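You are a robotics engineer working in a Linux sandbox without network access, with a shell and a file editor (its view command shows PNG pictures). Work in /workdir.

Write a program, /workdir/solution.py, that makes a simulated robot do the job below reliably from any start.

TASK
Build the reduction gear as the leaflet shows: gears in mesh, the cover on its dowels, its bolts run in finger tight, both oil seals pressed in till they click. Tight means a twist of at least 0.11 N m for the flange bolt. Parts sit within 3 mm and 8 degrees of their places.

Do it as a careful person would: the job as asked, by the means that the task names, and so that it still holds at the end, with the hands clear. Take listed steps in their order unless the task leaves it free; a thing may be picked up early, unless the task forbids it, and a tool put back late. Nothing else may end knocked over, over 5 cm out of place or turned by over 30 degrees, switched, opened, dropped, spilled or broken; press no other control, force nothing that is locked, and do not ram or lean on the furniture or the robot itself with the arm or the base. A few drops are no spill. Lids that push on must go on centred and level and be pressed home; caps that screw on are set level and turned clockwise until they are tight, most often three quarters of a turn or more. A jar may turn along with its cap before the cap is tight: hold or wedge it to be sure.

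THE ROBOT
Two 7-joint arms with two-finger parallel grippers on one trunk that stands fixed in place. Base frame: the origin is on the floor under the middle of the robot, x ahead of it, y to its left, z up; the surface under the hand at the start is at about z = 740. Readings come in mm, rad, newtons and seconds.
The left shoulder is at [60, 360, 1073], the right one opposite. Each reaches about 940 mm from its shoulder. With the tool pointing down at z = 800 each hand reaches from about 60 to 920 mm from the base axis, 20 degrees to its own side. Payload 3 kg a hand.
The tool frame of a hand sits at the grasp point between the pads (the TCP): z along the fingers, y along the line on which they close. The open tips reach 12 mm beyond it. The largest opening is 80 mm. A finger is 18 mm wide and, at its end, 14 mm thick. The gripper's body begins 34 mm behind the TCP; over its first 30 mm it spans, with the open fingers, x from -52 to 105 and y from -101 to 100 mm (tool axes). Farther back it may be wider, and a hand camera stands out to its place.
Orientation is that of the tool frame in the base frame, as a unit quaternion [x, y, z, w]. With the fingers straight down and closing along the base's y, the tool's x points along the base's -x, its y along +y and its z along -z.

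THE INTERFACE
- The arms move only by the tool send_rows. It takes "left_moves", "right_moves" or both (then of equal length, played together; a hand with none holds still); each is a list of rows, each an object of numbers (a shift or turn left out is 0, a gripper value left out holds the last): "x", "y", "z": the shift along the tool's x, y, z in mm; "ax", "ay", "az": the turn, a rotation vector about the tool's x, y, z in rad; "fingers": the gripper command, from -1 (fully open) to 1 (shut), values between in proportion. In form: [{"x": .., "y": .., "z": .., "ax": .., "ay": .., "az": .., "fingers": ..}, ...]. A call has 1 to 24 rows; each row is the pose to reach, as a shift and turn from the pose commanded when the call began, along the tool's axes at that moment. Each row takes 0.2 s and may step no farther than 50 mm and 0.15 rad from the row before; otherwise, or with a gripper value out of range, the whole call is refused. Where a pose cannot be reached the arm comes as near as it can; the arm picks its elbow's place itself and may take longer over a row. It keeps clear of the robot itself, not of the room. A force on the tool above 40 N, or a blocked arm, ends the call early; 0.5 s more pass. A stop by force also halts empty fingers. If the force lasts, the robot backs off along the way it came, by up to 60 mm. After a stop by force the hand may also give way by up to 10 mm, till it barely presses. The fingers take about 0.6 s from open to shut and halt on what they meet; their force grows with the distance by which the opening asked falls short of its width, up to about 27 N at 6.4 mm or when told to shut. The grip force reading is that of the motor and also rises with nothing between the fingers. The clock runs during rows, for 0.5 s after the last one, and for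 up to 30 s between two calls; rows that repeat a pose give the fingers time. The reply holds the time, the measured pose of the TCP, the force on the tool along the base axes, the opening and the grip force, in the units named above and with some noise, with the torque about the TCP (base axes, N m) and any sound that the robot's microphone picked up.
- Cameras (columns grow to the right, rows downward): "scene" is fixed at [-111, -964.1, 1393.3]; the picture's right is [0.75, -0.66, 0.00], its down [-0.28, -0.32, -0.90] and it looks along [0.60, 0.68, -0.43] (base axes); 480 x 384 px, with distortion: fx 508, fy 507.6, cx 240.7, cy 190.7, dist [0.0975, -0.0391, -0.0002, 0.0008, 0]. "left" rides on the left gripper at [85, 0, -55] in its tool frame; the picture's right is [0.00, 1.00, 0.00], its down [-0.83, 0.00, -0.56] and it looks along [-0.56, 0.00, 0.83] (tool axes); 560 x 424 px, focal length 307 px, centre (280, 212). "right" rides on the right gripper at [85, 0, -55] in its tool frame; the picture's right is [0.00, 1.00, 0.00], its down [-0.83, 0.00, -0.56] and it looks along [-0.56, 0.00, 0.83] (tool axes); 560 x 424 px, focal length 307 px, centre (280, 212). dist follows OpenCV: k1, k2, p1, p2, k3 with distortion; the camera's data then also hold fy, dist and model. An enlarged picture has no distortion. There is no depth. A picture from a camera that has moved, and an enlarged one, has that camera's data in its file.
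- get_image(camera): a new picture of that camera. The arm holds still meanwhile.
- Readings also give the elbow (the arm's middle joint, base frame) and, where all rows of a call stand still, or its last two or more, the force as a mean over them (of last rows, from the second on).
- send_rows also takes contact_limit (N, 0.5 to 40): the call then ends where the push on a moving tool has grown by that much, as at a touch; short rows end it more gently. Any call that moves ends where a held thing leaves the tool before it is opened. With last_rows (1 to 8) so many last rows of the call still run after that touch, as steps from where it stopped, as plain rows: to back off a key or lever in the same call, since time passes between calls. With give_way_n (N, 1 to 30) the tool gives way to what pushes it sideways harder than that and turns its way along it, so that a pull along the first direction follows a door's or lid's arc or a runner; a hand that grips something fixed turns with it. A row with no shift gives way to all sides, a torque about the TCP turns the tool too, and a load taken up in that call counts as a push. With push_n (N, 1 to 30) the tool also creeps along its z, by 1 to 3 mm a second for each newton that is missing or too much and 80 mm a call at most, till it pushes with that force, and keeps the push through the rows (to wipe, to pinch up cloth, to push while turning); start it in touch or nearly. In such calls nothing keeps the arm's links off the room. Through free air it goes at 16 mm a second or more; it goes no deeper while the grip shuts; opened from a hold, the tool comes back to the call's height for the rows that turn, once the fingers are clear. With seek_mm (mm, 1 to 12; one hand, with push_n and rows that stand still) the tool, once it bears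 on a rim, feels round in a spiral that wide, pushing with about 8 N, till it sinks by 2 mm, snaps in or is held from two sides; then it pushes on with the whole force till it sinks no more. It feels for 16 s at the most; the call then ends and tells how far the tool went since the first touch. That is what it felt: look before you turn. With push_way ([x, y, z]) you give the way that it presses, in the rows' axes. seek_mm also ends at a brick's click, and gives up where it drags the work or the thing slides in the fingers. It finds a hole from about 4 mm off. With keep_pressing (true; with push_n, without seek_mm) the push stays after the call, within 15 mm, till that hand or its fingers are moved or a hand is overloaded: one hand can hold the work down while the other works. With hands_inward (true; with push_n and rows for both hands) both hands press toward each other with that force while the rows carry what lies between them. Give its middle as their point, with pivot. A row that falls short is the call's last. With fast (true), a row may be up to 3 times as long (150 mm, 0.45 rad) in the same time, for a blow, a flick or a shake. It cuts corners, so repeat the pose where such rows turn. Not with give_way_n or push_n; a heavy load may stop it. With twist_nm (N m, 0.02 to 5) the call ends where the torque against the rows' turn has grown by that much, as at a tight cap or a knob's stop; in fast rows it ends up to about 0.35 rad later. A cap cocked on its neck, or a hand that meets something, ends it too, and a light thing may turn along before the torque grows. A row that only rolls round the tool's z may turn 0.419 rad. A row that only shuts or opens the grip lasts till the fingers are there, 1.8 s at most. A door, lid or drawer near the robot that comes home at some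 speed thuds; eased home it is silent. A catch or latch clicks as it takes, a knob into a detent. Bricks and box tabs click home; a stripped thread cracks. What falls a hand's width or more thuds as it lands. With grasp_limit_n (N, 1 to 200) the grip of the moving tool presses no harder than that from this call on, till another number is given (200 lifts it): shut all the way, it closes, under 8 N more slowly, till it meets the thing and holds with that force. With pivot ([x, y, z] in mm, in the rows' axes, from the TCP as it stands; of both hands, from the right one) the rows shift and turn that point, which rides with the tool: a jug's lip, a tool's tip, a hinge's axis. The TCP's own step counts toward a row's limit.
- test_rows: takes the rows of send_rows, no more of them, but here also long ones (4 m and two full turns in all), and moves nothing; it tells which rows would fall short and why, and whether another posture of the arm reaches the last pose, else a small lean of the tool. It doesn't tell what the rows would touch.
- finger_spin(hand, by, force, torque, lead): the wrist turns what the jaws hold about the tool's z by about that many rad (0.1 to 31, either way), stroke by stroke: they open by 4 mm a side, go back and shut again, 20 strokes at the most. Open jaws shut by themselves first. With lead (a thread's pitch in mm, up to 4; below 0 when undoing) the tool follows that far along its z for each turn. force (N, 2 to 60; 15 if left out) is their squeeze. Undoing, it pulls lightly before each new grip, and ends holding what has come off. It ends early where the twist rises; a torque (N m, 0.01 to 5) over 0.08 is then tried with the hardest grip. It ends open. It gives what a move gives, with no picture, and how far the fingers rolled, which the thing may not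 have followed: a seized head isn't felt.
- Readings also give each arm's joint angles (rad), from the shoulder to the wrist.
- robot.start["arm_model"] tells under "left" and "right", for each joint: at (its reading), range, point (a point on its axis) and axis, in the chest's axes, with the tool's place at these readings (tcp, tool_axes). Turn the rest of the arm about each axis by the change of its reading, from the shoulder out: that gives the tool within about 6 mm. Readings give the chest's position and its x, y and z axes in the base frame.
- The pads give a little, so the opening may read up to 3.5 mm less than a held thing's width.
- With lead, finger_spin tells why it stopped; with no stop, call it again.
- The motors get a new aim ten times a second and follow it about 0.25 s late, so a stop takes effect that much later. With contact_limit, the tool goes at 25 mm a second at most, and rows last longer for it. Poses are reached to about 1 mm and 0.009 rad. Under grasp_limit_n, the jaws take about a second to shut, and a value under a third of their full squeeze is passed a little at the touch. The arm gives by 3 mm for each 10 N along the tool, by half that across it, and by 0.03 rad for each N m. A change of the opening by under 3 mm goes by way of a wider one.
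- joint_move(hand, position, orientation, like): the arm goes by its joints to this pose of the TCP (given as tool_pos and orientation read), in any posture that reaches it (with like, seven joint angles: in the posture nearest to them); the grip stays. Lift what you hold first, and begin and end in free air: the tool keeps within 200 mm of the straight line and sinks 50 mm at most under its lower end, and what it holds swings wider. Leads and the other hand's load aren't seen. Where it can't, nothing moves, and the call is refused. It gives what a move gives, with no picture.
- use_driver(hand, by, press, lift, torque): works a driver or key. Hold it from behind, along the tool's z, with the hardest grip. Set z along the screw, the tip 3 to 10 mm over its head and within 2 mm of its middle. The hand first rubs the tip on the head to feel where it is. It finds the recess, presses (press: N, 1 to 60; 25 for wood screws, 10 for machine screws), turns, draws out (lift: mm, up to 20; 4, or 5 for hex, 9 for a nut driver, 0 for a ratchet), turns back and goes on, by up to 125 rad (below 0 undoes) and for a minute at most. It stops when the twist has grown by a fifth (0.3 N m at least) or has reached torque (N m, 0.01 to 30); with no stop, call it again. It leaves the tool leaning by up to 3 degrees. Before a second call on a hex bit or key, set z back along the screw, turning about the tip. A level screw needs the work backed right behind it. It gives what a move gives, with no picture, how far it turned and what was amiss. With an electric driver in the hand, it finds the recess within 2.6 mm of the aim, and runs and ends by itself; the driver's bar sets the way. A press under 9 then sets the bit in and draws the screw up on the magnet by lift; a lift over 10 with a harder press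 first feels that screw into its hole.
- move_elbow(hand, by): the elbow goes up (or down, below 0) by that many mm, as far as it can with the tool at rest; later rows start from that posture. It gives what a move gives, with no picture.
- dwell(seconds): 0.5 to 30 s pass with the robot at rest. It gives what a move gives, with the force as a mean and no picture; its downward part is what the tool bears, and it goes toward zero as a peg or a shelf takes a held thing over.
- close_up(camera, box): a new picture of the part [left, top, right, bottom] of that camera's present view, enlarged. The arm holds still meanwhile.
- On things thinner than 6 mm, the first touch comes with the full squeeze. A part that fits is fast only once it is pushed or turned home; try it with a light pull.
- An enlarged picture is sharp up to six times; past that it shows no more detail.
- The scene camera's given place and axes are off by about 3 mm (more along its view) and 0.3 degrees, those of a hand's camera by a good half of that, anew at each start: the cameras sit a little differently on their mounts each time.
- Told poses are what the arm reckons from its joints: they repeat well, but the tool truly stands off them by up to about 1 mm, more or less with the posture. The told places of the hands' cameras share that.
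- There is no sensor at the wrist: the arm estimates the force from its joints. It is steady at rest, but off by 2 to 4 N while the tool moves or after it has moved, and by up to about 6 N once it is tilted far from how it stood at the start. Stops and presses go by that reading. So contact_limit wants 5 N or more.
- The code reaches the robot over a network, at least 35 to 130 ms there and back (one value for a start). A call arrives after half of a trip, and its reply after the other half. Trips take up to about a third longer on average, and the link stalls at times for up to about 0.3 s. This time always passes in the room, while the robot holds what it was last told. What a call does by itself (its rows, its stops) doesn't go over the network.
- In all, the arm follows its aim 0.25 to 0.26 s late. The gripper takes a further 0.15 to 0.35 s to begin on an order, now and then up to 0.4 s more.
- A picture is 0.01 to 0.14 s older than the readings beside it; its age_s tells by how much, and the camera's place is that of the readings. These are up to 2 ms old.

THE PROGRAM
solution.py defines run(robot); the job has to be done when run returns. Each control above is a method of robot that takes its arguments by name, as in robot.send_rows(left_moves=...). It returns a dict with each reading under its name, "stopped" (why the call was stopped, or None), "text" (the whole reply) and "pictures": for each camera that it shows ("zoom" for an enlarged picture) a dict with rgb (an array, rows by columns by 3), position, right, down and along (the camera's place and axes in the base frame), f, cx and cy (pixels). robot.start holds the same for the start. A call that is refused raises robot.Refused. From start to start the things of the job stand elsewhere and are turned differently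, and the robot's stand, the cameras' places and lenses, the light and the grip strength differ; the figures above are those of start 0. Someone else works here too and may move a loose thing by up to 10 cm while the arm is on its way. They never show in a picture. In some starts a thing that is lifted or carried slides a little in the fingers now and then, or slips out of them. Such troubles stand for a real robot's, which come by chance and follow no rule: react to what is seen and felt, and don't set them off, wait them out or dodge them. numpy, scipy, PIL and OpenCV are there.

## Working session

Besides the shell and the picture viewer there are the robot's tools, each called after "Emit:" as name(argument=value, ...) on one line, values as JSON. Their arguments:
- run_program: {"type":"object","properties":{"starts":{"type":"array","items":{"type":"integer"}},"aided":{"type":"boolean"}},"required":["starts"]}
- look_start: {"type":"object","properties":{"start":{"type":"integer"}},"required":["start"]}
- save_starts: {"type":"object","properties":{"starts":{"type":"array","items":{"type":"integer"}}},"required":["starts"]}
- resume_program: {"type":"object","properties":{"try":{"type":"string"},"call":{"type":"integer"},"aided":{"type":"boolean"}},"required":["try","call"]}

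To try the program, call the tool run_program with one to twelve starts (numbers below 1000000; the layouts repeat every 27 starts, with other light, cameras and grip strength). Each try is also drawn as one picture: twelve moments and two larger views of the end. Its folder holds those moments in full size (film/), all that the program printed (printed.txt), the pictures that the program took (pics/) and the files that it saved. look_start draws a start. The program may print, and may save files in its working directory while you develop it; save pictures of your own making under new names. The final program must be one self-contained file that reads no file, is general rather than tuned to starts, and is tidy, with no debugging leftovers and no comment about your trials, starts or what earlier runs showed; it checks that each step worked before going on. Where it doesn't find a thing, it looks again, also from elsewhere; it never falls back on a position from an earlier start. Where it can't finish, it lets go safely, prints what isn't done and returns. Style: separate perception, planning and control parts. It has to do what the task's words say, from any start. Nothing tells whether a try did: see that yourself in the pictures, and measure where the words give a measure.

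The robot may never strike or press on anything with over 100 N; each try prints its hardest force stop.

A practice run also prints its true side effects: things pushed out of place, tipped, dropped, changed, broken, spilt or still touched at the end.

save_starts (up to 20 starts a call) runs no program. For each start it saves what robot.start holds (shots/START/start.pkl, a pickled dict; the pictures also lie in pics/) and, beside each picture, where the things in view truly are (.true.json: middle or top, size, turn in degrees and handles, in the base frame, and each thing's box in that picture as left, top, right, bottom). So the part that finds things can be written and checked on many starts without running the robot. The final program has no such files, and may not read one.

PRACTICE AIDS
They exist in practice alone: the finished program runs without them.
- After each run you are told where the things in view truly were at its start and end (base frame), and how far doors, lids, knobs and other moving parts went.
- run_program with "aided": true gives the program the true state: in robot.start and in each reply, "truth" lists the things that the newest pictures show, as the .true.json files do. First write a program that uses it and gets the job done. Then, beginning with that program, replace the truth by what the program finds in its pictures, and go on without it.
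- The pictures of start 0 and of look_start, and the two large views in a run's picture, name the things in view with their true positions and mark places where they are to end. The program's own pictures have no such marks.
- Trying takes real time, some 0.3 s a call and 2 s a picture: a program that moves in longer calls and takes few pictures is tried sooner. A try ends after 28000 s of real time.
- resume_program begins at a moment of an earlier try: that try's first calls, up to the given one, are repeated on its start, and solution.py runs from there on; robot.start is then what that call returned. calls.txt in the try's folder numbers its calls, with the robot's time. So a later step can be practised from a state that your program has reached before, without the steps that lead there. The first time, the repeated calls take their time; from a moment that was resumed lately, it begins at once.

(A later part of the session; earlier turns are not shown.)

```bash
cd /workdir; sed -n 1,330p src/h_job.py
```

```text
# ======================================================================================
# The job
# ======================================================================================

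HOVER = 25.0
SOFT_GRIP_N, BOLT_GRIP_N, PRESS_N = 8.0, 25.0, 10.0
BOLT_GAP = 19.0
SEATED_WITHIN = 2.8


class Memory:
    """A view, and the known things as they were when it was taken."""

    def __init__(self, view, things):
        self.view, self.things = view, [replace(thing) for thing in things]

    def excused(self, things, view):
        """The things that are bound to show as changes in a later view."""
        def missing(thing, others):
            return not any(other.kind is thing.kind and apart(other.foot, thing.foot) < 6 for other in others)

        new = [thing for thing in things if missing(thing, self.things)]
        aside = apart(view.eye, self.view.eye) > 10
        built_on = [mount for mount in things if mount.kind is MOUNT and any(apart(part.foot, mount.foot) < 85 for part in new)]
        return (new + built_on + [thing for thing in things if aside and isinstance(thing.kind, Shape)]
                + [thing for thing in self.things if thing.rack and missing(thing, things)])


class Bench:
    """The two hands, and what they know of the things on the table."""

    def __init__(self, robot):
        self.sounds = []
        self.hands = {sign: Hand(robot, sign, self.sounds) for sign in (LEFT, RIGHT)}
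        self.things, self.fitted, self.memories = [], {}, {}
        self.base, self.active = None, None

    def loose(self, *shapes):
        return [thing for thing in self.things if thing.kind in shapes and thing not in self.fitted.values()]

    def lacks(self, shape):
        return sum(thing.kind is shape for thing in self.things) < NEEDED[shape]

    def knows(self, part):
        return any(thing.kind is part.kind and apart(thing.middle, part.middle) < 0.8 * part.kind.radius
                   for thing in self.things)

    # ---- getting about

    def travel(self, hand, goal, gap=None):
        """Goes over everything to the goal, or to where the hand is just clear above it."""
        if hand.winding > 1:
            self.straighten(hand)
        stopped = self.follow_route(hand, goal, gap)
        if stopped == OUT_OF_REACH:
            self.straighten(hand)
            stopped = self.follow_route(hand, goal, gap)
        if stopped:
            raise Trouble(f"the {hand.side} hand was stopped on its way")

    def follow_route(self, hand, goal, gap):
        """The loose cover is tall and may have been moved, so near it the hand comes down by feel."""
        scene, points = Scene(self.things), hand_points(round(max(hand.gap, gap or 0)))
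        if hand.load is not None:
            points = np.vstack([points, hand.load.points])
        goal = scene.raised(goal, points if gap is None else hand_points(round(gap)), 8)
        goal = within_reach(goal, hand.sign, FULL_REACH)
        wary = any(apart(cover.foot, end) < 290 for cover in self.loose(COVER) for end in (hand.place, goal[:3, 3])
                   if end[2] < TABLE + 95)
        far = hand.load is None and apart(hand.place, goal[:3, 3]) > 90
        way = scene.route(hand.tool, goal, points, hand.sign, TABLE + (105 if far else 85 if wary else 25))
        step = 45 if hand.load is None else 30
        if wary and goal[2, 3] < TABLE + 95:
            return hand.move(*way[:-1], gap=gap, step=step) or hand.move(goal, contact_limit=10)
        return hand.move(*way, gap=gap, step=step)

    def straighten(self, hand):
        """Unwinds the arm, whose joints creep against each other as it goes to and fro."""
        hang = 0 if hand.load is None else hand.load.shape.height
        hand.nudge(max(TABLE + 190 + hang - hand.place[2], 0) * UP)
        hand.swing_to(shifted(resting_pose(hand.sign), hang * UP))

    def park(self, hand):
        if apart(hand.place, resting_pose(hand.sign)[:3, 3]) > 20 or hand.place[2] < TABLE + 150:
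            self.travel(hand, resting_pose(hand.sign))

    def call_on(self, sign):
        """The hand of that side, in a plain posture and with the other one out of its way."""
        self.park(self.hands[-sign])
        self.active = self.hands[sign]
        if self.active.winding > 0.65:
            self.straighten(self.active)
        return self.active

    def face(self, hand, point, distance, swivel):
        """Brings the camera to that distance from the point, with a lean that suits the arm."""
        azimuth = bearing_from_shoulder(point, hand.sign) + swivel * hand.sign
        lean = np.clip((apart(point, SHOULDER * (1, hand.sign, 1)) - 520) / 8, 8, 36) * np.cos(np.radians(swivel))
        self.travel(hand, within_reach(aimed_at(point, distance, azimuth, lean), hand.sign), OPEN)

    # ---- looking round

    def sweep(self, hand, aside=0):
        views = []
        for x, y, lean in ((630, 370, 27), (850, 370, 42), (850, 110, 42), (630, 110, 27)):
            point = np.array([x - 0.4 * aside, (y + aside) * hand.sign, TABLE])
            self.travel(hand, aimed_at(point, 305, 0, lean), OPEN)
            views.append(hand.look())
        return views

    def overview(self, hand, aside=0):
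        self.face(hand, hand.base[:3, 3], 250, abs(aside) + aside / 3)
        return hand.look()

    def calibrate(self, hand, aside):
        """Sweeps the hand's side of the table and finds the base. Returns the views, or None."""
        views, close = self.sweep(hand, aside), []
        base = find_base(views)
        if base is None:
            return None
        for azimuth, lean, distance, y in ((-40, 34, 190, 0), (0, 30, 240, -85), (0, 15, 240, 85), (45, 15, 195, 0), (110, 5, 200, 25)):
            middle = base[:3, 3] + (0, (y + 0.3 * aside) * hand.sign, 0)
            self.travel(hand, within_reach(aimed_at(middle, distance, azimuth * hand.sign, lean), hand.sign))
            close.append(hand.look(box_points(BASE, base, 8)))
        found = calibrate(close, base)
        if found is None:
            return None
        hand.correction, hand.base = found
        for view in views:
            view.camera = view.told @ hand.correction
        return views + [self.overview(hand)]

    def survey(self):
        """Finds the base, the leaflet and all the parts."""
        seen = {}
        for hand in self.hands.values():
            hand.move(pose((540, 330 * hand.sign, TABLE + 270), attitude(90 * hand.sign, 10)))
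        for sign in self.hands:
            hand = self.call_on(sign)
            seen[sign] = self.calibrate(hand, 0) or self.calibrate(hand, -50)
            if seen[sign] is None:
                raise Trouble(f"the {hand.side} camera does not make out the base")
        views = seen[LEFT] + seen[RIGHT]
        self.base = upright(np.mean([hand.base[:3, 3] for hand in self.hands.values()], axis=0), yaw_of(hand.base))
        self.things = [Thing(MOUNT, self.base), Thing(FIXTURE, self.base @ pose((0, -5, -BASE_HEIGHT)))]
        leaflet = find_leaflet(views, self.base)
        if leaflet is None:
            leaflet = find_leaflet(self.sweep(self.call_on(LEFT), -50), self.base)
        if leaflet is not None:
            self.things.append(Thing(LEAFLET, leaflet))
        self.take_stock(views, stray=False)
        self.memories = {sign: [Memory(view, self.things) for view in own] for sign, own in seen.items()}
        for shape in NEEDED:
            while self.lacks(shape):
                self.search(shape, RIGHT)

    def take_stock(self, views, stray=True):
        """Brings the places of the racks, and of the parts that stand on the table, up to date."""
        for rack, frame in find_racks(views).items():
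            known = next((thing for thing in self.things if thing.kind is rack), None)
            if known is None:
                parts = [Thing(shape, frame @ pose((0, y, RACK_FLOOR)), rack) for shape, y in rack.slots]
                self.things += [Thing(rack, frame)] + [part for part in parts if self.lacks(part.kind) and not self.knows(part)]
            elif apart(known.foot, frame[:3, 3]) > 8 and any(view.covers(frame[:3, 3], rack.blocks[0].half[1]) for view in views):
                change = frame @ inverse(known.frame)
                for thing in self.things:
                    if rack in (thing.kind, thing.rack):
                        thing.frame = change @ thing.frame
        found = [Thing(shape, fit.frame, stray=stray) for shape in (BEARING, GEAR, SEAL, SLEEVE) for fit in spot(views, shape)]
        cover = None if "cover" in self.fitted else find_cover(views)
        if cover is not None:
            found.append(Thing(COVER, cover, stray=stray))
        for part in self.loose(BEARING, GEAR, SEAL, SLEEVE, COVER):
            still_there = any(other.kind is part.kind and apart(other.foot, part.foot) < 5 for other in found)
            in_plain_sight = part.foot[2] < TABLE + 3 and any(view.covers(part.foot, part.kind.radius + 8) for view in views)
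            if not still_there and (in_plain_sight or (part.kind is COVER and cover is not None)):
                self.things.remove(part)
        self.things += [part for part in found if not self.knows(part)]

    def credit(self, part):
        """A measure of how well the part could rest in a pose: touching something, and sunk into
        nothing, unless it stands upright in a rack or a seat."""
        others = [thing for thing in self.things if thing is not part]
        scene = Scene(others)
        solid = Scene([thing for thing in others if thing.kind not in (MOUNT, *RACKS) and thing not in self.fitted.values()])

        def measure(frame):
            points = apply(frame, part.kind.skin)
            gap = scene.clearance(points, 8, 0)
            depth = -(solid.clearance(points, 1, 0) if tilt_of(frame) < 15 else gap)
            return 0.0 if part.kind is COVER and lies(frame) else 1 - 0.5 * ramp(max(gap, depth), 4, 8)

        return measure

    def examine(self, hand, part):
        """Looks at a stray part from two sides and corrects its pose; returns whether it is there."""
        shape, views = part.kind, []
        for swivel in (0, 75):
            self.face(hand, part.middle, 140 + shape.size, swivel)
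            views.append(hand.look(part.middle + corners_of(-np.ones(3), np.ones(3)) * (shape.size + 14)))
        fit = fit_stray(views, shape, part.frame, self.credit(part))
        floor = Scene([thing for thing in self.things if thing is not part]).tops([apply(fit.frame, shape.middle)])[0, 2]
        frame = settle(views, shape, fit.frame, floor)
        part.frame = match_flats(views[0], shape, frame) if shape is GEAR and not lies(frame) else frame
        return fit.score > 0.4

    def guess_falls(self, hand, views, shape):
        """Where the views suggest that a part has fallen, the likeliest first."""
        grid = np.stack(np.meshgrid(np.arange(535, 1000, 2.0), np.arange(-600, 600, 2.0), 0), axis=-1).reshape(-1, 3)
        behind = Scene([thing for thing in self.things if thing.kind is LEAFLET]).tops(grid)[:, 2] > TABLE + 20
        places, fits = Scene(self.things).tops(grid[~behind]) + min(shape.radius, shape.height / 2) * UP, []
        for view, memory in zip(views, self.memories[hand.sign]):
            fits += find_fallen(view, memory.view, Scene(memory.excused(self.things, view)).corners, shape, places)
        return [Thing(shape, fit.frame, stray=True) for fit in sorted(fits, key=lambda fit: -fit.score)]

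    def search(self, shape, first):
        """Looks over the table anew, from ever other places till no part of that shape is lacking."""
        for aside, sign in product((0, -60, 60), (first, -first)):
            hand = self.call_on(sign)
            views = self.sweep(hand, aside) + [self.overview(hand, aside)]
            self.take_stock(views)
            strays = [part for part in self.loose(shape) if part.stray and sign * part.foot[1] > -100]
            self.things = [thing for thing in self.things if thing not in strays]
            tried = []
            for part in strays + self.guess_falls(hand, views, shape):
                untried = len(tried) < len(strays) + 4 and all(apart(part.middle, place) > 15 for place in tried)
                if untried and self.lacks(shape) and not self.knows(part):
                    tried.append(part.middle)
                    if self.examine(hand, part) and not self.knows(part):
                        self.things.append(part)
            if not self.lacks(shape):
                return
        raise Trouble(f"a {shape.name} is nowhere to be seen")

    # ---- taking and leaving

    def inspect(self, hand, move):
        """Has a close look at the part, and corrects its pose."""
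        part, rotation = move.part, move.pick[:3, :3]
        if part.stray:
            if not self.examine(hand, part):
                self.things.remove(part)
                raise Trouble(f"the {part.kind.name} is gone")
            return
        eye = part.foot + (part.kind.height + 120 + 2 * max(part.kind.radius - 30, 0)) * UP
        self.travel(hand, pose(eye - rotation @ CAMERA_MOUNT[:3, 3], rotation), OPEN)
        view = hand.look(box_points(part.kind, part.frame, 9))
        fit = fit_standing(view, part.kind, part.frame)
        if fit.score < 0.45:
            part.stray = True
            raise Trouble(f"the {part.kind.name} is not where it was")
        part.frame = match_flats(view, part.kind, levelled(fit.frame))

    def pick(self, hand, move):
        part, grip, tool = move.part, move.grip, move.pick
        way_out = UP * (part.kind.radius + 8) if lies(part.frame) else part.frame[:3, 2] * (part.kind.height - grip.height + 3)
        self.travel(hand, shifted(tool, way_out), grip.opening)
        part.misses.append(tool)
        if hand.lower(shifted(tool, 4 * unit(way_out)), limit=8) > 1.5 or hand.lower(tool, limit=8) > 1.8:
            raise Trouble(f"the fingers met something beside the {part.kind.name}")
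        held = inverse(hand.tool) @ part.frame
        hand.set_gap(0, SOFT_GRIP_N if part.kind is SEAL else FULL_GRIP_N)
        if not -4.5 < hand.gap - grip.width < 2:
            part.stray = True
            raise Trouble(f"the fingers did not close on the {part.kind.name}")
        self.things.remove(part)
        hand.load = Load(part.kind, shifted(held, (0, -apply(held, grip.centre)[1], 0)), grip, hand.gap)
        hand.nudge((32 if part.rack else 12) * UP, step=12)

    def shove(self, hand, move):
        """Pushes the part along with the shut fingers."""
        part, start, push = move.part, move.pick, move.target[:3, 3] - move.part.foot
        self.travel(hand, shifted(start, HOVER * UP), 0)
        part.misses.append(start)
        part.stray = True
        if hand.lower(start, (5, 0), limit=8) < 2:
            hand.move(shifted(start, push + 4 * unit(push)), contact_limit=8, step=5)
            part.frame = shifted(part.frame, unit(push) * max(apart(hand.place, start[:3, 3]) - 4, 0))
            hand.nudge(-3 * unit(push))
        hand.nudge(HOVER * UP, step=12)

    def let_go(self, hand, least_rise=0.0):
        shape, grip = hand.load.shape, hand.load.grip
        rise = shape.radius + 12 if lies(hand.tool @ hand.load.held) else shape.height - grip.height + 12
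        hand.set_gap(grip.loose)
        hand.nudge(max(rise, least_rise) * UP, step=15)

    def set_down(self, hand, tool):
        """Leaves the held part on the table, with the tool at that pose."""
        shape = hand.load.shape
        self.travel(hand, shifted(tool, HOVER * UP))
        hand.lower(tool, (4, -0.5))
        frame = hand.tool @ hand.load.held
        place = np.array([*apply(frame, shape.middle)[:2], TABLE])
        self.things.append(Thing(shape, shape.resting(place, frame), stray=shape.slim))
        self.let_go(hand)

    def put_aside(self, hand):
        """Leaves the held part at the nearest place on the table that has room for the hand."""
        load, scene = hand.load, Scene(self.things)
        stops = free_stops(self.things, Thing(load.shape, hand.tool @ load.held), (0, 30, -30))
        tools = (scene.raised(stop @ inverse(load.held), hand_points(round(load.grip.loose)), 2) for stop in stops)
        tool = next((tool for tool in tools if scene.strain(tool, load.grip.loose, hand.sign) < 60), None)
        if tool is not None:
            self.set_down(hand, tool)

    def free_hand(self, hand):
        """Gets the hand empty and clear of things."""
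        for _ in range(3):
            if hand.load is None:
                hand.set_gap(min(max(hand.gap, 12) + 8, OPEN))
                hand.nudge(40 * UP, step=15)
                return
            with suppress(Trouble):
                self.put_aside(hand)
        raise Trouble(f"the {hand.side} hand finds no room to put its part down")


class Job(Bench):
    """Fits the parts, one seat after the other."""

    def __init__(self, robot):
        super().__init__(robot)
        self.done = []

    def fitted_for(self, hand):
        """The fitted parts by name, each with its pose as that hand would see it."""
        return {name: (part.kind, hand.base @ inverse(self.base) @ part.frame) for name, part in self.fitted.items()}
```

```bash
cd /workdir; sed -n 330,600p src/h_job.py; cat dev/hook.py dev/x_full.py dev/x_inject.py
```

```text
        return {name: (part.kind, hand.base @ inverse(self.base) @ part.frame) for name, part in self.fitted.items()}

    def plan(self, seat, parts, signs=(LEFT, RIGHT)):
        in_the_open = [thing for thing in self.loose(*NEEDED) if thing.rack is None]
        return plan_step(self.things, in_the_open, parts, apply(self.base, (*seat.at, seat.release)),
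                         seat_yaws(seat, self.base, self.fitted), signs)

    # ---- putting a part in

    def find_entry(self, hand, seat):
        """Looks at the seat; returns where the part's foot is to enter it."""
        fitted, nominal = self.fitted_for(hand), apply(hand.base, (*seat.at, seat.entry))
        shape, frame = fitted.pop(seat.guide, (BASE, hand.base))
        mouth = apply(inverse(frame), nominal)
        if shape in (BASE, COVER):
            pivot = np.array([*mouth[:2], min(mouth[2], shape.height)])
            view = hand.look(apply(frame, pivot + ring_edge((0, 0), 48, 0)[::20, :3]))
            belief = Belief(frame, (1, 1, 0.6), (0.05, 0.05, 0.1), pivot)
        else:
            view = hand.look(box_points(shape, frame, 4))
            belief = Belief(frame, (0.7, 0.7, 0.6), (0.5, 0.5, 5 if shape.period else 0.01))
        fit = refine([view], shape, frame, belief, [(hand.load.shape, hand.tool @ hand.load.held), *fitted.values()])
        return apply(fit.frame, mouth) if fit.score > 0.3 else nominal

    def yaw_near(self, seat, yaw):
        choices = seat_yaws(seat, self.base, self.fitted)
        if choices is None:
            return yaw
        yaws, costs = choices
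        return yaws[np.argmin(costs + (wrap(yaws - yaw) / 2) ** 2)]

    def lower_in(self, hand, seat, entry):
        """Lowers the part from the pose entry to where it is let go. Where it sticks at the entry
        it is tried a little aside, and where teeth or flats stick, a little turned."""
        depth = seat.entry - seat.release - hand.load.grip.early
        goal = shifted(entry, -depth * UP) @ inverse(hand.load.held)
        high = hand.lower(goal, (depth + 12, depth + 6, depth + 1.5, 0))
        if high > 1.2:
            high = hand.lower(goal)
        trials = [shifted(goal, 1.3 * level(angle)) for angle in (0, 180, 60, 240, 120, 300)] if high > depth - 3 else []
        if seat.shape is GEAR or seat.mate:
            twists = [turned(goal, about_z(side * twist), entry[:3, 3]) for twist in (2.5, 5, 8, 12) for side in (1, -1)]
            trials = twists + trials if depth < 15 else trials + twists
        for trial in trials:
            if high < 1.2:
                break
            hand.nudge(2.5 * UP)
            hand.move(shifted(trial, (high + 2.5) * UP))
            high = hand.lower(trial)
        return high < 1.2

    def insert(self, hand, seat, move):
        """Brings the held part into its seat and lets go; returns the pose that it should have there."""
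        load = hand.load
        hover = upright(apply(hand.base, (*seat.at, seat.entry + HOVER)), yaw_of(move.target))
        self.travel(hand, hover @ inverse(load.held))
        spin = load.shape.period / 2 if move.part.stray and load.shape.slim else 6
        for _ in range(3):
            view = hand.look(box_points(load.shape, hand.tool @ load.held, 5))
            load.held = fit_held(view, load.shape, load.held, load.grip.height + 5, spin).frame
            entry = upright(self.find_entry(hand, seat), self.yaw_near(seat, yaw_of(hand.tool @ load.held)))
            if self.lower_in(hand, seat, entry):
                home = upright(entry[:3, 3] + (seat.home - seat.entry) * UP, yaw_of(hand.tool @ load.held))
                self.let_go(hand, seat.entry - seat.release - load.grip.early)
                return home
            hand.move(shifted(entry, HOVER * UP) @ inverse(load.held), step=10)
        raise Trouble(f"the {load.shape.name} does not go in")

    # ---- making sure that it is home

    def look_at_seat(self, hand, seat, home):
        """The pose of the part in its seat, or None if it shows there from no side."""
        others = [(SLAB, hand.base), *self.fitted_for(hand).values()]
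        heights = np.arange(-3, min(seat.entry - seat.home, 20) + 3, 1.0)
        swivels = [None] * (lean_of(hand.tool) > 0 and apart(hand.place, home[:3, 3]) < 30) + [10, 70]
        for swivel in swivels:
            if swivel is not None:
                self.face(hand, apply(home, UP * seat.shape.height), 130 + seat.shape.radius, swivel)
            fit = fit_seated(hand.look(box_points(seat.shape, home, 4)), seat.shape, home, heights, others)
            if fit.score > 0.42 and fit.frame[2, 3] > home[2, 3] - SEATED_WITHIN:
                return fit.frame
        return None

    def press(self, seat, swivel=0):
        """Presses the part down with the fingertips, astride a shaft that comes through it."""
        shape = seat.shape
        gap = {SEAL: 16, BEARING: 16, GEAR: 24, SLEEVE: 14}.get(shape, 4)
        top = 12 if shape is GEAR else shape.height
        tips = [Grip(lean, top, 12 * np.sin(np.radians(lean)) - 9 * np.cos(np.radians(lean)), gap) for lean in (8, 16, 24, 32)]
        foot = apply(self.base, (*seat.at, seat.home))
        others = [thing for thing in self.things if thing.kind in (MOUNT, COVER) or apart(thing.foot, foot) > 2]
        stance = plan_stance(others, [foot], tips, gap, (0, swivel))
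        if stance is not None:
            sign, grip, azimuth = stance
            hand = self.call_on(sign)
            tool = grip.tool(pose(apply(hand.base, (*seat.at, seat.home))), azimuth + swivel)
            self.travel(hand, shifted(tool, 30 * UP), gap)
            hand.lower(tool, (seat.entry - seat.home - top + 3, 3) if shape is SEAL else (3,))
            hand.push_down(PRESS_N)
            hand.move(shifted(tool, 30 * UP), step=10)

    def note_fitted(self, seat, yaw):
        self.fitted[seat.name] = Thing(seat.shape, upright(apply(self.base, (*seat.at, seat.home)), yaw))
        self.things.append(self.fitted[seat.name])

    def confirm(self, hand, seat, home):
        """Sees that the part sits in its seat, and presses it down if it stayed high."""
        frame = self.look_at_seat(hand, seat, home)
        if frame is not None and frame[2, 3] > home[2, 3] + SEATED_WITHIN:
            self.press(seat)
            frame = self.look_at_seat(self.call_on(hand.sign), seat, home)
        if frame is None:
            raise Trouble(f"the {seat.shape.name} is not in its seat")
        if frame[2, 3] > home[2, 3] + SEATED_WITHIN:
            self.things.append(Thing(seat.shape, frame, stray=True))
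            raise Trouble(f"the {seat.shape.name} stays too high")
        self.note_fitted(seat, yaw_of(frame))

    def seals_home(self):
        """A seal snaps as it goes home, and pops if it comes out again."""
        return self.sounds.count("snap") - self.sounds.count("pop")

    def click_in(self, seat):
        seals = [other for other in SEATS[:SEATS.index(seat) + 1] if other.shape is SEAL]
        for swivel in (0, 60, -60, 90):
            for seal in seals[::-1] if swivel else [seat]:
                self.press(seal, swivel)
                if self.seals_home() >= len(seals):
                    return self.note_fitted(seat, 0)
        raise Trouble("the seal does not click")

    # ---- running a bolt in

    def find_head(self, hand, seat):
        """The pose of the bolt in its hole."""
        frame = hand.base @ pose((*seat.at, 0))
        view = hand.look(apply(frame, corners_of((-13, -13, 54), (13, 13, 74))))
        fit = fit_bolt(view, frame, [self.fitted_for(hand)["cover"]])
        return fit.frame if fit.score > 0.3 else None

    def run_in(self, seat):
        """Turns the bolt about its own axis, a sixth of a turn to a grip. It is tight when its head
        is down and a turn that starts square on its flats forces the fingers apart."""
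        bolt = self.fitted[seat.name]
        feet = [apply(self.base, (*seat.at, height)) for height in (seat.home, BOLT_TIGHT)]
        stance = plan_stance([thing for thing in self.things if thing is not bolt], feet, GRIPS[BOLT], BOLT_GAP, span(35, 5))
        if stance is None:
            raise Trouble("no arm has room to turn the bolt")
        sign, grip, middle = stance
        hand, resisted = self.call_on(sign), False
        down = hand.base[2, 3] + BOLT_TIGHT

        def resists(foot, start, end):
            foot[2] = max(foot[2] - (start - end) / 360 * BOLT_PITCH, down)
            return bool(hand.move(grip.tool(pose(foot), end), rest=0)) or hand.gap > grip.width - 0.25

        for attempt in range(7):
            self.travel(hand, grip.tool(hand.base @ pose((*seat.at, 22)), middle + 10 * (attempt % 2)), BOLT_GAP)
            frame = self.find_head(hand, seat)
            if frame is None:
                continue
            foot, last = frame[:3, 3].copy(), resisted and frame[2, 3] < down + 2
            start = middle + min(10 + wrap(yaw_of(frame) + grip.phase - middle - 10, 60), 35)
            hand.lower(grip.tool(pose(foot), start), (12, 4, 0))
            for _ in range(1 if last else 36):
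                hand.set_gap(0, BOLT_GRIP_N)
                half = max(start - 24, middle - 35) if last else max(start - 30, middle - 30)
                resisted = resists(foot, start, half) or (not last and resists(foot, half, middle - 30))
                if resisted or last:
                    break
                start = middle + 30
                hand.move(hand.aim, grip.tool(pose(foot), start), gap=BOLT_GAP)
            hand.move(hand.aim, shifted(hand.aim, 22 * UP), gap=BOLT_GAP, step=10)
            if last and resisted:
                bolt.frame = pose(feet[1])
                return
        raise Trouble("the bolt does not get tight")

    # ---- the steps

    def advance(self, hand, seat, move):
        """Carries out the move, as planned anew once the part has been looked at."""
        part = move.part
        self.inspect(hand, move)
        move = self.plan(seat, [part] if part.kind is seat.shape else self.loose(seat.shape), [hand.sign])
        if move is None or move.part is not part:
            return
        if move.grip is None:
            return self.shove(hand, move)
        self.pick(hand, move)
        if move.detour:
            self.set_down(hand, move.target @ inverse(hand.load.held))
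        else:
            self.secure(hand, seat, self.insert(hand, seat, move))

    def secure(self, hand, seat, home):
        if seat.shape is SEAL:
            self.click_in(seat)
        else:
            self.confirm(hand, seat, home)

    def recover(self, hand, seat, part):
        """After a trouble with the part: it may have fallen into its seat, back to where it was, or anywhere."""
        home = hand.base @ pose((*seat.at, seat.home))
        over_seat = apart(hand.place, home[:3, 3]) < 40
        self.free_hand(hand)
        if over_seat and self.lacks(seat.shape) and self.look_at_seat(hand, seat, home) is not None:
            with suppress(Trouble):
                return self.secure(hand, seat, home)
        if self.lacks(part.kind):
            self.things.append(replace(part, stray=True))
        self.search(part.kind, hand.sign)

    def fit(self, seat):
        """Gets a part into the seat. One that strayed is used first, as it may be in the way."""
        for _ in range(14):
            if self.lacks(seat.shape):
                self.search(seat.shape, LEFT)
            parts = self.loose(seat.shape)
            strays = [part for part in parts if part.stray]
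            move = (strays and self.plan(seat, strays[:1])) or self.plan(seat, [part for part in parts if not part.stray] or parts[-1:])
            if move is None:
                raise Trouble(f"no arm can bring the {seat.shape.name} to its place")
            hand = self.call_on(move.sign)
            try:
                self.advance(hand, seat, move)
            except Trouble as trouble:
                print(f"{seat.name}: {trouble}")
                self.recover(hand, seat, move.part)
            if seat.name in self.fitted:
                return
        raise Trouble(f"the {seat.shape.name} could not be fitted")

    def mount(self, seat):
        self.fit(seat)
        if seat.shape is BOLT:
            self.run_in(seat)
        self.done.append(seat.name)
        self.memories[self.active.sign][-1] = Memory(self.overview(self.active), self.things)

    def withdraw(self):
        """Leaves both hands empty and clear of the work."""
        for hand in sorted(self.hands.values(), key=lambda hand: hand.place[2]):
            try:
                if hand.load is not None or hand.place[2] < TABLE + 110:
                    self.free_hand(hand)
                self.park(hand)
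            except Trouble as trouble:
                print(f"while withdrawing: {trouble}")


def run(robot):
    job = Job(robot)
    try:
        job.survey()
        for seat in SEATS:
            job.mount(seat)
    except Trouble as trouble:
        print(f"Stopped: {trouble}.")
    job.withdraw()
    undone = [seat.name for seat in SEATS if seat.name not in job.done]
    print(f"Not done: {', '.join(undone)}." if undone else "The gear is built.")


# ---------------- development hook (not part of the final program) ----------------
import sys, pickle, os, time, traceback, io
from PIL import Image
np.set_printoptions(precision=2, suppress=True, linewidth=170)
class DEV: n = 0; t = 0; pic = 0; base = np.eye(4); last_rows = 0; tests = False; verbose = True
class Spy:
    def __init__(s, robot):
        s._r = robot; s.Refused = robot.Refused; s.start = robot.start; DEV.t = robot.start['time_s']
    def __getattr__(s, name):
        f = getattr(s._r, name)
        def call(**kw):
            rep = f(**kw); DEV.n += 1; DEV.t = rep.get('time_s', DEV.t)
            if name == 'send_rows': DEV.last_rows = DEV.n
            extra = [l for l in rep['text'].split('\n') if l and not l.startswith(('left_', 'right_', 'chest', 'time_s')) and 'joints allow' not in l]
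            if name not in ('close_up', 'get_image') and (rep.get('stopped') or extra) and (name != 'test_rows' or DEV.tests):
                
                msg = ' | '.join(extra).replace('; the commanded pose now lies on the row\'s line, as far along as the tool got', '').replace('the force on the tool changed by as much as was asked', 'touch')
                if not (name == 'send_rows' and msg.endswith('touch') and len(extra) == 1): print(f'    [{DEV.n} {name} t={DEV.t}]', msg[:500])
            return rep
        return call
def keep(view, name):
    pickle.dump({k: v for k, v in dict(view.__dict__, _slopes={}, _maps={}).items() if k not in ('tones', 'free_pixels')}, open(name + '.pkl', 'wb'))
def rel(frame):
    f = inverse(DEV.base) @ frame
    return f'{f[:3,3]} yaw {yaw_of(f):.1f} tilt {np.degrees(f[:2,2])}'
def draw(view, shape, frame, others, name):
    im = np.clip(255 * (view.rgb / 255.) ** .8, 0, 255).astype(np.uint8)
    P, D = visible_edges(view, shape, frame, others)
    if len(P):
        o = apply(frame, P); u = view.project(o); off, su = view.nearest_edges(u, view.normals(o, D @ frame[:3, :3].T), 2)
        for p, s in zip(u, su * np.exp(-(off / 2) ** 2)): cv2.circle(im, tuple(int(a) for a in np.round(p * 16)), 12, (0, 255, 0) if s > .4 else (255, 0, 0), -1, cv2.LINE_AA, 4)
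    Image.fromarray(im).save(name + '.jpg', quality=88)
_depth = [0]
def _logged(f, kind):
    def g(views, shape, *a, **k):
        _depth[0] += 1
        try: fit = f(views, shape, *a, **k)
        finally: _depth[0] -= 1
        if _depth[0] == 0 and shape is not BASE or (_depth[0] == 0 and DEV.base[2, 3]):
            view = views if kind in ('held', 'standing', 'seated', 'bolt') else views[-1]
            frame = view.tool @ fit.frame if kind == 'held' else fit.frame
            others = k.get('others', next((x for x in a if isinstance(x, list) and x and isinstance(x[0], tuple)), ()))
            name = f'v{DEV.n:04d}_{DEV.pic}'; DEV.pic += 1
            draw(view, shape, frame, others, name); keep(view, name)
            if kind == 'stray': keep(views[0], name + 'a'); draw(views[0], shape, frame, (), name + 'a'); print('     middle', apply(frame, shape.middle), 'axis', frame[:3, 2])
            if kind == 'held':
                d = view.tool @ a[0]; az = view.tool[:3, 1]; A = np.array([np.cross(az, UP), az, UP]); p = UP * a[1]
                print(f'  {name} held {shape.name} {fit.score:.2f} moved {A @ (apply(frame, p) - apply(d, p))} turned {np.degrees(A @ turn_of(frame[:3,:3] @ d[:3,:3].T))} gap {view.gap}')
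            else: print(f'  {name} {kind} {shape.name} {fit.score:.2f} {rel(frame)}')
        return fit
    return g
refine, best_fit, fit_standing, fit_held = _logged(refine, 'refine'), _logged(best_fit, 'best'), _logged(fit_standing, 'standing'), _logged(fit_held, 'held')
fit_seated, fit_stray = _logged(fit_seated, 'seated'), _logged(fit_stray, 'stray')
_fb = _logged(lambda view, shape, frame, others, f=fit_bolt: f(view, frame, others), 'bolt')
fit_bolt = lambda view, frame, others: _fb(view, BOLT, frame, others)
def _quiet(f):
    def g(*a, **k):
        _depth[0] += 1
        try: return f(*a, **k)
        finally: _depth[0] -= 1
    return g
match_flats = _quiet(match_flats)
_gf = _quiet(Bench.guess_falls)
def _guess(self, hand, views, shape):
    for k, v in enumerate(views): keep(v, f'search{DEV.n:04d}_{k}')
    save_state(self, f'search{DEV.n:04d}')
    t = time.time(); r = _gf(self, hand, views, shape)
    print(f'  search{DEV.n:04d} {hand.side} guesses', len(r), round(time.time() - t), 's', ' | '.join(f'{f.middle.round(0)}' for f in r[:6]))
    return r
Bench.guess_falls = _guess
_sh = Bench.shove
def _shove(self, hand, move):
    print(f'  SHOVE {hand.side} {move.part.kind.name} strain {move.strain:.1f} by {move.target[:3,3] - move.part.foot} from {move.pick[:3,3]}'); _sh(self, hand, move)
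Bench.shove = _shove
_ps = plan_step
def plan_step(things, loose, parts, *a):
    t = time.time(); r = _ps(things, loose, parts, *a)
    if r is None or time.time() - t > 8: print('  plan_step', 'NONE' if r is None else '', round(time.time() - t), 's')
    return r
_move, _gap, _read = Hand.move, Hand.set_gap, Hand.read
def _r(self, reply, *a, **k):
    self.reply = reply; self.force = np.array(reply[self.side + '_ft_force']); return _read(self, reply, *a, **k)
def _m(self, *goals, **k):
    r = _move(self, *goals, **k)
    e = self.tool[:3, 3] - goals[-1][:3, 3]
    if DEV.verbose and 'contact_limit' not in k and (r or np.linalg.norm(e) > 4):
        print(f'  {DEV.n} move {self.side} z {self.tool[2,3]-DEV.base[2,3]:.1f} err {e} F {self.force} gap {self.gap} j {np.array(self.joints)}', {a: b for a, b in k.items() if a not in ('step', 'rest', 'gap')})
    if k.get('rest') == 0 and self.gap > 12.5: print(f'  {DEV.n} stroke gap {self.gap} T {self.reply[self.side+"_torque"]}')
    return r
def _g(self, gap, *a, **k):
    _gap(self, gap, *a, **k)
    if DEV.verbose and a != (BOLT_GRIP_N,): print(f'  {DEV.n} gap {gap} -> {self.gap} gf {self.reply[self.side+"_gripper_force"]} F {self.force}')
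_lower, _push = Hand.lower, Hand.push_down
def _l(self, goal, *a, **k):
    r = _lower(self, goal, *a, **k)
    if DEV.verbose: print(f'  {DEV.n} lower err {self.tool[:3,3]-goal[:3,3]} F {self.force}' + (f' j {np.array(self.joints)} bend {wrist_bend(self.tool, self.sign):.0f}' if not 0 < lean_of(self.tool) < 30 or self.joints[5] < 0.1 else ''))
    return r
def _pd(self, f):
    p = self.place.copy(); _push(self, f); print(f'  {DEV.n} push went {self.place - p} z {self.place[2] - self.base[2,3]:.1f} F {self.force}')
Hand.move, Hand.set_gap, Hand.lower, Hand.read, Hand.push_down = _m, _g, _l, _r, _pd
KINDS = {k.name: k for k in list(globals().values()) if isinstance(k, (Shape, Furniture))}
class Pk(pickle.Pickler):
    def persistent_id(s, o): return o.name if isinstance(o, (Shape, Furniture)) else None
class Unpk(pickle.Unpickler):
    def persistent_load(s, name): return KINDS[name]
def save_state(job, name):
    things = job.things
    mem = {s: [({k: v for k, v in dict(m.view.__dict__, _slopes={}, _maps={}).items() if k not in ('tones', 'free_pixels')}, [dict(t.__dict__) for t in m.things]) for m in ms] for s, ms in job.memories.items()}
    st = dict(n=DEV.n, things=[dict(t.__dict__) for t in things], fitted={k: things.index(t) for k, t in job.fitted.items() if t in things}, base=job.base,
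              hands={s: (h.correction, h.base) for s, h in job.hands.items()}, mem=mem)
    with open(name + '.state', 'wb') as f: Pk(f).dump(st)
def dump(job, name):
    job.hands[LEFT].robot.dwell(seconds=0.5); save_state(job, name)
    print('STATE', name, 'call', DEV.n, 't', DEV.t, 'wall', round(time.time() - T0))
def restore(job, path):
    st = Unpk(open(path, 'rb')).load(); DEV.n = st['n']
    job.things = [Thing(**t) for t in st['things']]; job.fitted = {k: job.things[i] for k, i in st['fitted'].items()}
    job.base = DEV.base = st['base']; job.sounds += ['snap'] * sum('seal' in k for k in job.fitted)
    for s, h in job.hands.items(): h.correction, h.base = st['hands'][s]
    for s, ms in st.get('mem', {}).items():
        job.memories[s] = []
        for d, feet in ms:
            v = View.__new__(View); v.__dict__ = d; m = Memory(v, [Thing(**t) for t in feet]); job.memories[s].append(m)
def begin(robot):
    global T0; T0 = time.time()
    sys.stdout = open('log.txt', 'w', buffering=1)
    return Spy(robot)
_pick = Bench.pick
def _p(self, hand, move):
    DEV.base = hand.base
    pl = move.target @ inverse(move.part.frame) @ move.pick
    print(f'  plan {hand.side} {move.part.kind.name} strain {move.strain:.1f} lean {move.grip.lean} pick {azimuth_of(move.pick, hand.sign):.0f} place {azimuth_of(pl, hand.sign):.0f}', f'DETOUR to {move.target[:3,3]}' if move.detour else '')
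    return _pick(self, hand, move)
Bench.pick = _p
def joints(h): return np.array(h.reply[h.side + '_joint angles'])

_sw = Hand.swing_to
def _s(self, goal):
    a = joints(self); _sw(self, goal); print('  straighten', a, joints(self))
Hand.swing_to = _s
_run, _survey, _mount = run, Bench.survey, Job.mount
def _sv(job):
    if STATE: return restore(job, STATE)
    _survey(job); DEV.base = job.base
    for h in job.hands.values(): print(h.side, h.correction[:3, 3], turn_of(h.correction[:3, :3]) * 1000, h.base[:3, 3], round(yaw_of(h.base), 2))
    print('; '.join(f'{t.kind.name} {t.foot[0]:.0f},{t.foot[1]:.0f},{yaw_of(t.frame):.0f}' for t in job.things))
    dump(job, 's00')
def _mt(job, seat):
    i = SEATS.index(seat)
    if seat.name in job.fitted or i in SKIP or i >= STOP: return
    print('==', seat.name); _mount(job, seat); dump(job, f's{i+1:02d}')
Bench.survey, Job.mount = _sv, _mt
def run(robot):
    robot = begin(robot)
    try: _run(robot)
    except Exception: traceback.print_exc(file=sys.stdout)
    print('END call', DEV.n, 't', DEV.t, 'wall', round(time.time() - T0))

_insert, _dropped, _mt2 = Job.insert, set(), Job.mount
def _ins(job, hand, seat, move):
    i = SEATS.index(seat)
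    if i not in DROPS or i in _dropped or move.part.stray: return _insert(job, hand, seat, move)
    _dropped.add(i); load = hand.load
    rng = np.random.default_rng(int(abs(hand.place[0] * 10 + hand.place[1] * 100)) + i)
    goal = upright(apply(hand.base, (*seat.at, seat.entry + HOVER)), yaw_of(move.target)) @ inverse(load.held)
    scene = Scene(job.things); points = np.vstack([hand_points(round(hand.gap)), load.points])
    goal = within_reach(scene.raised(goal, points, 8), hand.sign, FULL_REACH)
    frames = hand.rows_through(scene.route(hand.tool, goal, points, hand.sign, TABLE + 25), 30); n = len(frames)
    row = min(int(rng.integers(2, 12)), n - 3); frames = frames[:row + 3]
    rows = [dict(zip(ROW_KEYS, map(float, [*s[:3, 3], *turn_of(s[:3, :3])]))) for s in (inverse(hand.aim) @ f for f in frames)]
    for r in rows[row:]: r['fingers'] = float(1 - (load.grip.width + 14) / 40)
    hand.load = None
    hand.read(hand.call('send_rows', **{hand.side + '_moves': rows}))
    print('DROPPED', load.shape.name, 'row', row, 'of', n, 'from', move.part.foot, 'near', hand.place)
    raise Trouble('dropped on purpose')
def _mt3(job, seat):
    if any(name and name not in job.fitted for name in (seat.guide, seat.mate)): return
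    try: _mt2(job, seat)
    except Trouble as t:
        print('FAILED', seat.name, t); dump(job, f'fail{SEATS.index(seat):02d}')
        for h in job.hands.values():
            if h.load is not None: job.free_hand(h)
Job.insert, Job.mount = _ins, _mt3
if not RUN_IN: Job.run_in = lambda job, seat: None
```

```bash
cd /workdir; cat dev/t_stray2.py; cat dev/t_stray.py; cat dev/ed.py; cat dev/lib.py; cat dev/t_lying.py; cat dev/b2.py
```

```text
exec(open('/workdir/dev/lib.py').read())
import time
S={(e['run'][-2:],e['v'][:5]):e for e in pickle.load(open('/workdir/dev/strays.pkl','rb'))}
T={'d':[('44','v0194'),('44','v0218'),('54','v0232'),('54','v0256'),('54','v0312'),('54','v0426'),('56','v0254'),('55','v0210'),('45','v0169'),('56','v0229'),('54','v0172')],
 's':[('44','v0329'),('44','v0344'),('55','v0508'),('45','v0305'),('56','v0514'),('46','v0246'),('54','v0511'),('55','v0493')],
 'o':[('44','v0539'),('46','v0349'),('55','v1155'),('56','v0756'),('45','v0757')]}
if sys.argv[2]=='plain': Outline.rings=lambda self,eye:[ring_edge(self.at,*c) for c in self.profile if c[0]>0]
if len(sys.argv)>4: exec(sys.argv[4])
rng=np.random.default_rng(1)
for key in sum((T[c] for c in sys.argv[1]),[]):
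    e=S[key];shape=KINDS[e['shape']];vs=[loadview(f"/workdir/runs/{e['run']}/{e['v']}{a}.pkl") for a in ('a','')]
    st=loadstate(e['run']+'/'+e['state']);b=Bench.__new__(Bench);b.things=[t for t in st['things'] if not (t.kind is shape and (t.stray or apart(t.middle,e['mid'])<12))];b.fitted=st['fitted']
    out=[];t=time.time()
    for k in range(int(sys.argv[3])):
        part=Thing(shape,pose(e['mid']+rng.uniform(-1,1,3)*(8,8,12)-shape.middle))
        fit=fit_stray(vs,shape,part.frame,b.credit(part));floor=Scene(b.things).tops([apply(fit.frame,shape.middle)])[0,2];f=settle(vs,shape,fit.frame,floor)
        c=f[:3,2]@e['axis'];c=abs(c) if shape in REVERSIBLE else c
        out.append('%.2f%s d%.0f a%.0f'%(fit.score,'S' if f is not fit.frame else ' ',np.linalg.norm(apply(f,shape.middle)-e['mid']),np.degrees(np.arccos(min(c,1)))))
    print(*key,e['shape'][:5],' | '.join(out),'%.0fs'%((time.time()-t)/len(out)),flush=True)
exec(open('/workdir/dev/lib.py').read())
import time
E=pickle.load(open('/workdir/dev/strays.pkl','rb'));k,n=int(sys.argv[1]),int(sys.argv[2]);res=[]
if os.environ.get('PLAIN'): Outline.rings=lambda self,eye:[ring_edge(self.at,*c) for c in self.profile if c[0]>0]
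for e in E[k::n]:
    if e['score']<float(os.environ.get('MIN',0)): continue
    shape=KINDS[e['shape']];vs=[loadview(f"/workdir/runs/{e['run']}/{e['v']}{a}.pkl") for a in ('a','')]
    st=loadstate(e['run']+'/'+e['state']);b=Bench.__new__(Bench);b.things=[t for t in st['things'] if not (t.kind is shape and (t.stray or apart(t.middle,e['mid'])<12))];b.fitted=st['fitted']
    A=np.zeros((3,3));c=np.zeros(3)
    for v in vs:
        d=unit(v.on_plane(v.size/2,TABLE)-v.eye);P=np.eye(3)-np.outer(d,d);A+=P;c+=P@v.eye
    mid=np.linalg.solve(A,c)
    part=Thing(shape,pose(mid-shape.middle));t=time.time()
    fit=fit_stray(vs,shape,part.frame,b.credit(part));floor=Scene(b.things).tops([apply(fit.frame,shape.middle)])[0,2];f=settle(vs,shape,fit.frame,floor)
    print(e['run'][-2:],e['v'][:5],e['shape'][:5],e['score'],'-> %.2f'%fit.score,'cr %.1f'%b.credit(part)(fit.frame),apply(f,shape.middle).round(1),f[:3,2],'S' if f is not fit.frame else '','d %.0f'%np.linalg.norm(apply(f,shape.middle)-e['mid']),'%.0fs'%(time.time()-t),flush=True)
def sub(f,a,b,n=1):
    f='/workdir/src/'+f if '/' not in f else f
    s=open(f).read(); assert a in s,(f,a); open(f,'w').write(s.replace(a,b,n))
def between(f,a,b,new):
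    f='/workdir/src/'+f if '/' not in f else f
    s=open(f).read(); i=s.index(a); j=s.index(b,i+1) if b else len(s); open(f,'w').write(s[:i]+new+s[j:])
import sys,glob,pickle,json,os
_src=''.join(open(f).read() for f in sorted(glob.glob('/workdir/src/[a-y]_*.py')))
exec(compile(_src,'all','exec'))
from PIL import Image
np.set_printoptions(precision=2,suppress=True,linewidth=170)
def corr(dl):
    dl=np.array(dl,float);return pose(dl[:3],turn(-dl[3:]/1000))
ML=corr([-0.91,-1.57,0.8,-0.11,-0.92,3.06]);MR=corr([-1.01,-0.2,-0.12,-0.43,-1.48,3.71])
def loadpic(f):
    if f.endswith('.pkl'): return pickle.load(open(f,'rb'))
    d=json.load(open(f[:-4]+'.json'));d['rgb']=np.array(Image.open(f).convert('RGB'));return d
def overlay(view,shape,frame,others=(),sc=1.0,crop=False,text=None):
    im=np.clip(255*(view.rgb/255.)**.8,0,255).astype(np.uint8)
    im=cv2.resize(im,None,fx=sc,fy=sc,interpolation=cv2.INTER_CUBIC)
    P,D=visible_edges(view,shape,frame,others)
    if len(P):
        o=apply(frame,P);u=view.project(o);off,su=view.nearest_edges(u,view.normals(o,D@frame[:3,:3].T),2)
        u=(u+.5)*sc-.5
        for p,s in zip(u,su*np.exp(-(off/2)**2)): cv2.circle(im,tuple(int(a) for a in np.round(p*16)),12,(0,255,0) if s>.4 else (255,0,0),-1,cv2.LINE_AA,4)
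        if crop:
            a=np.maximum(u.min(0)-20,0).astype(int);b=(u.max(0)+20).astype(int);im=im[a[1]:b[1],a[0]:b[0]].copy()
    if text: cv2.putText(im,text,(3,13),0,0.45,(255,255,0),1)
    return im
def sheet(ims,out,W=1900):
    rows=[[]];w=0
    for i in ims:
        if w+i.shape[1]>W and rows[-1]: rows.append([]);w=0
        rows[-1].append(i);w+=i.shape[1]
    H=[max(i.shape[0] for i in r) for r in rows];M=np.zeros((sum(H),max(sum(i.shape[1] for i in r) for r in rows),3),np.uint8);y=0
    for r,h in zip(rows,H):
        x=0
        for i in r: M[y:y+i.shape[0],x:x+i.shape[1]]=i;x+=i.shape[1]
        y+=h
    Image.fromarray(M).save(out)
def loadview(f,M=None):
    v=View.__new__(View);v.__dict__=pickle.load(open(f,'rb'))
    if M is not None: v.camera=v.told@M
    return v
def label(im,t):
    im=im.copy();cv2.putText(im,t,(3,13),0,0.45,(255,255,0),1);return im
def truth(st): return json.load(open(f'/workdir/shots/{st}/pics/000_scene.true.json'))['things']
KINDS = {k.name: k for k in list(globals().values()) if isinstance(k, (Shape, Furniture))}
class Unpk(pickle.Unpickler):
    def persistent_load(s, name): return KINDS[name]
def loadstate(name):
    st = Unpk(open(f'/workdir/runs/{name}.state', 'rb')).load()
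    st['things'] = [Thing(**t) for t in st['things']]; st['fitted'] = {k: st['things'][i] for k, i in st['fitted'].items()}
    for s, ms in list(st.get('mem', {}).items()):
        out = []
        for d, feet in ms:
            v = View.__new__(View); v.__dict__ = d; m = Memory(v, [Thing(**t) for t in feet]); out.append(m)
        st['mem'][s] = out
    return st
from t_plan import *
rng=np.random.default_rng(int(sys.argv[1]))
for n in range(int(sys.argv[2])):
    st=rng.integers(20);i=[3,4,5,6,9,10,15,16,17][n%9];seat=SEATS[i]
    B,things=layout(st);job=Job.__new__(Job);job.things=things;job.base=B;job.fitted={}
    for s in SEATS[:i]:
        job.things.remove(job.loose(s.shape)[0]);job.note_fitted(s,0)
    p=job.loose(seat.shape)[0];job.things.remove(p)
    sc=Scene(job.things)
    while True:
        at=p.foot+rng.uniform(0,.9)*(B[:3,3]-p.foot)+rng.normal(0,45,3);at[2]=TABLE
        h=rng.uniform(-180,180)
        f=seat.shape.resting(at,pose(rotation=swing(UP,level(h))))
        if sc.clearance(apply(f,seat.shape.skin),5,table=False)>=0.5 and at[0]>550: break
    part=Thing(seat.shape,f,stray=True);job.things.append(part);out=[]
    for k in range(4):
        t=time.time();m=job.plan(seat,[part]);t=time.time()-t
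        if m is None: out.append(f'FAIL({t:.0f}s)');break
        if m.grip is None: out.append(f'SHOVE {m.strain:.0f} {(m.target-m.part.frame)[:2,3].round()}({t:.0f}s)');m.part.frame=m.target;continue
        pl=m.target@inverse(m.part.frame)@m.pick
        out.append(f"{'L' if m.sign>0 else 'R'}{m.strain:.0f} pick az{azimuth_of(m.pick,m.sign):.0f} lean{lean_of(m.pick):.0f} b{wrist_bend(m.pick,m.sign):.0f} place az{azimuth_of(pl,m.sign):.0f} lean{lean_of(pl):.0f} b{wrist_bend(pl,m.sign):.0f}"+(f' [detour {m.part.kind.name} ->{m.target[:2,3].round()}]' if m.detour else '')+(f'({t:.0f}s)' if t>2 else ''))
        if not m.detour: break
        m.part.frame=m.target
    print(st,seat.name,at[:2].round(),round(h),' | '.join(out),flush=True)
import sys,re
run=sys.argv[1];mx=int(sys.argv[2]) if len(sys.argv)>2 else 16
only=sys.argv[3:] 
sec=None;out={}
for l in open(f'/workdir/runs/{run}/log.txt'):
    l=l.rstrip()
    if l.startswith('=='): sec=l;out[sec]=[];continue
    if sec is None: continue
    if re.search(r'^  \d+ (gap|stroke|push)|^STATE|^  v[\d_]+ (refine|standing|best)|^     middle|straighten|dropped on purpose',l): continue
    m=re.search(r'lower err \[(.*?)\]',l)
    if m:
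        if abs(float(m.group(1).split()[2]))<1.2: continue
        l=l.split(' j ')[0]
    m=re.search(r'seated .* (0\.\d\d) ',l)
    if m and float(m.group(1))<0.35: continue
    m=re.search(r'held .* (0\.\d\d) moved \[(.*?)\] turned \[(.*?)\]',l)
    if m and float(m.group(1))>0.5 and max(abs(float(x)) for x in m.group(2).split())<1: continue
    l=re.sub(r'(-?\d+\.\d)\d',r'\1',l) if not re.search(r' 0\.\d\d \[',l) else re.sub(r'(\[.*)',lambda m:re.sub(r'\.\d+','',m.group(1)),l)
    l=re.sub(r'\s+',' ',l).replace('short pinion shaft','SP').replace('output shaft','OS').replace('long pinion shaft','LP')
    out[sec].append(l[:150])
for s,ls in out.items():
    if only and not any(o in s for o in only): continue
    if len(ls)<=2: continue
    print(s,len(ls));print('\n'.join(ls[:mx]))
    if len(ls)>mx: print('   ...',ls[-1])
```

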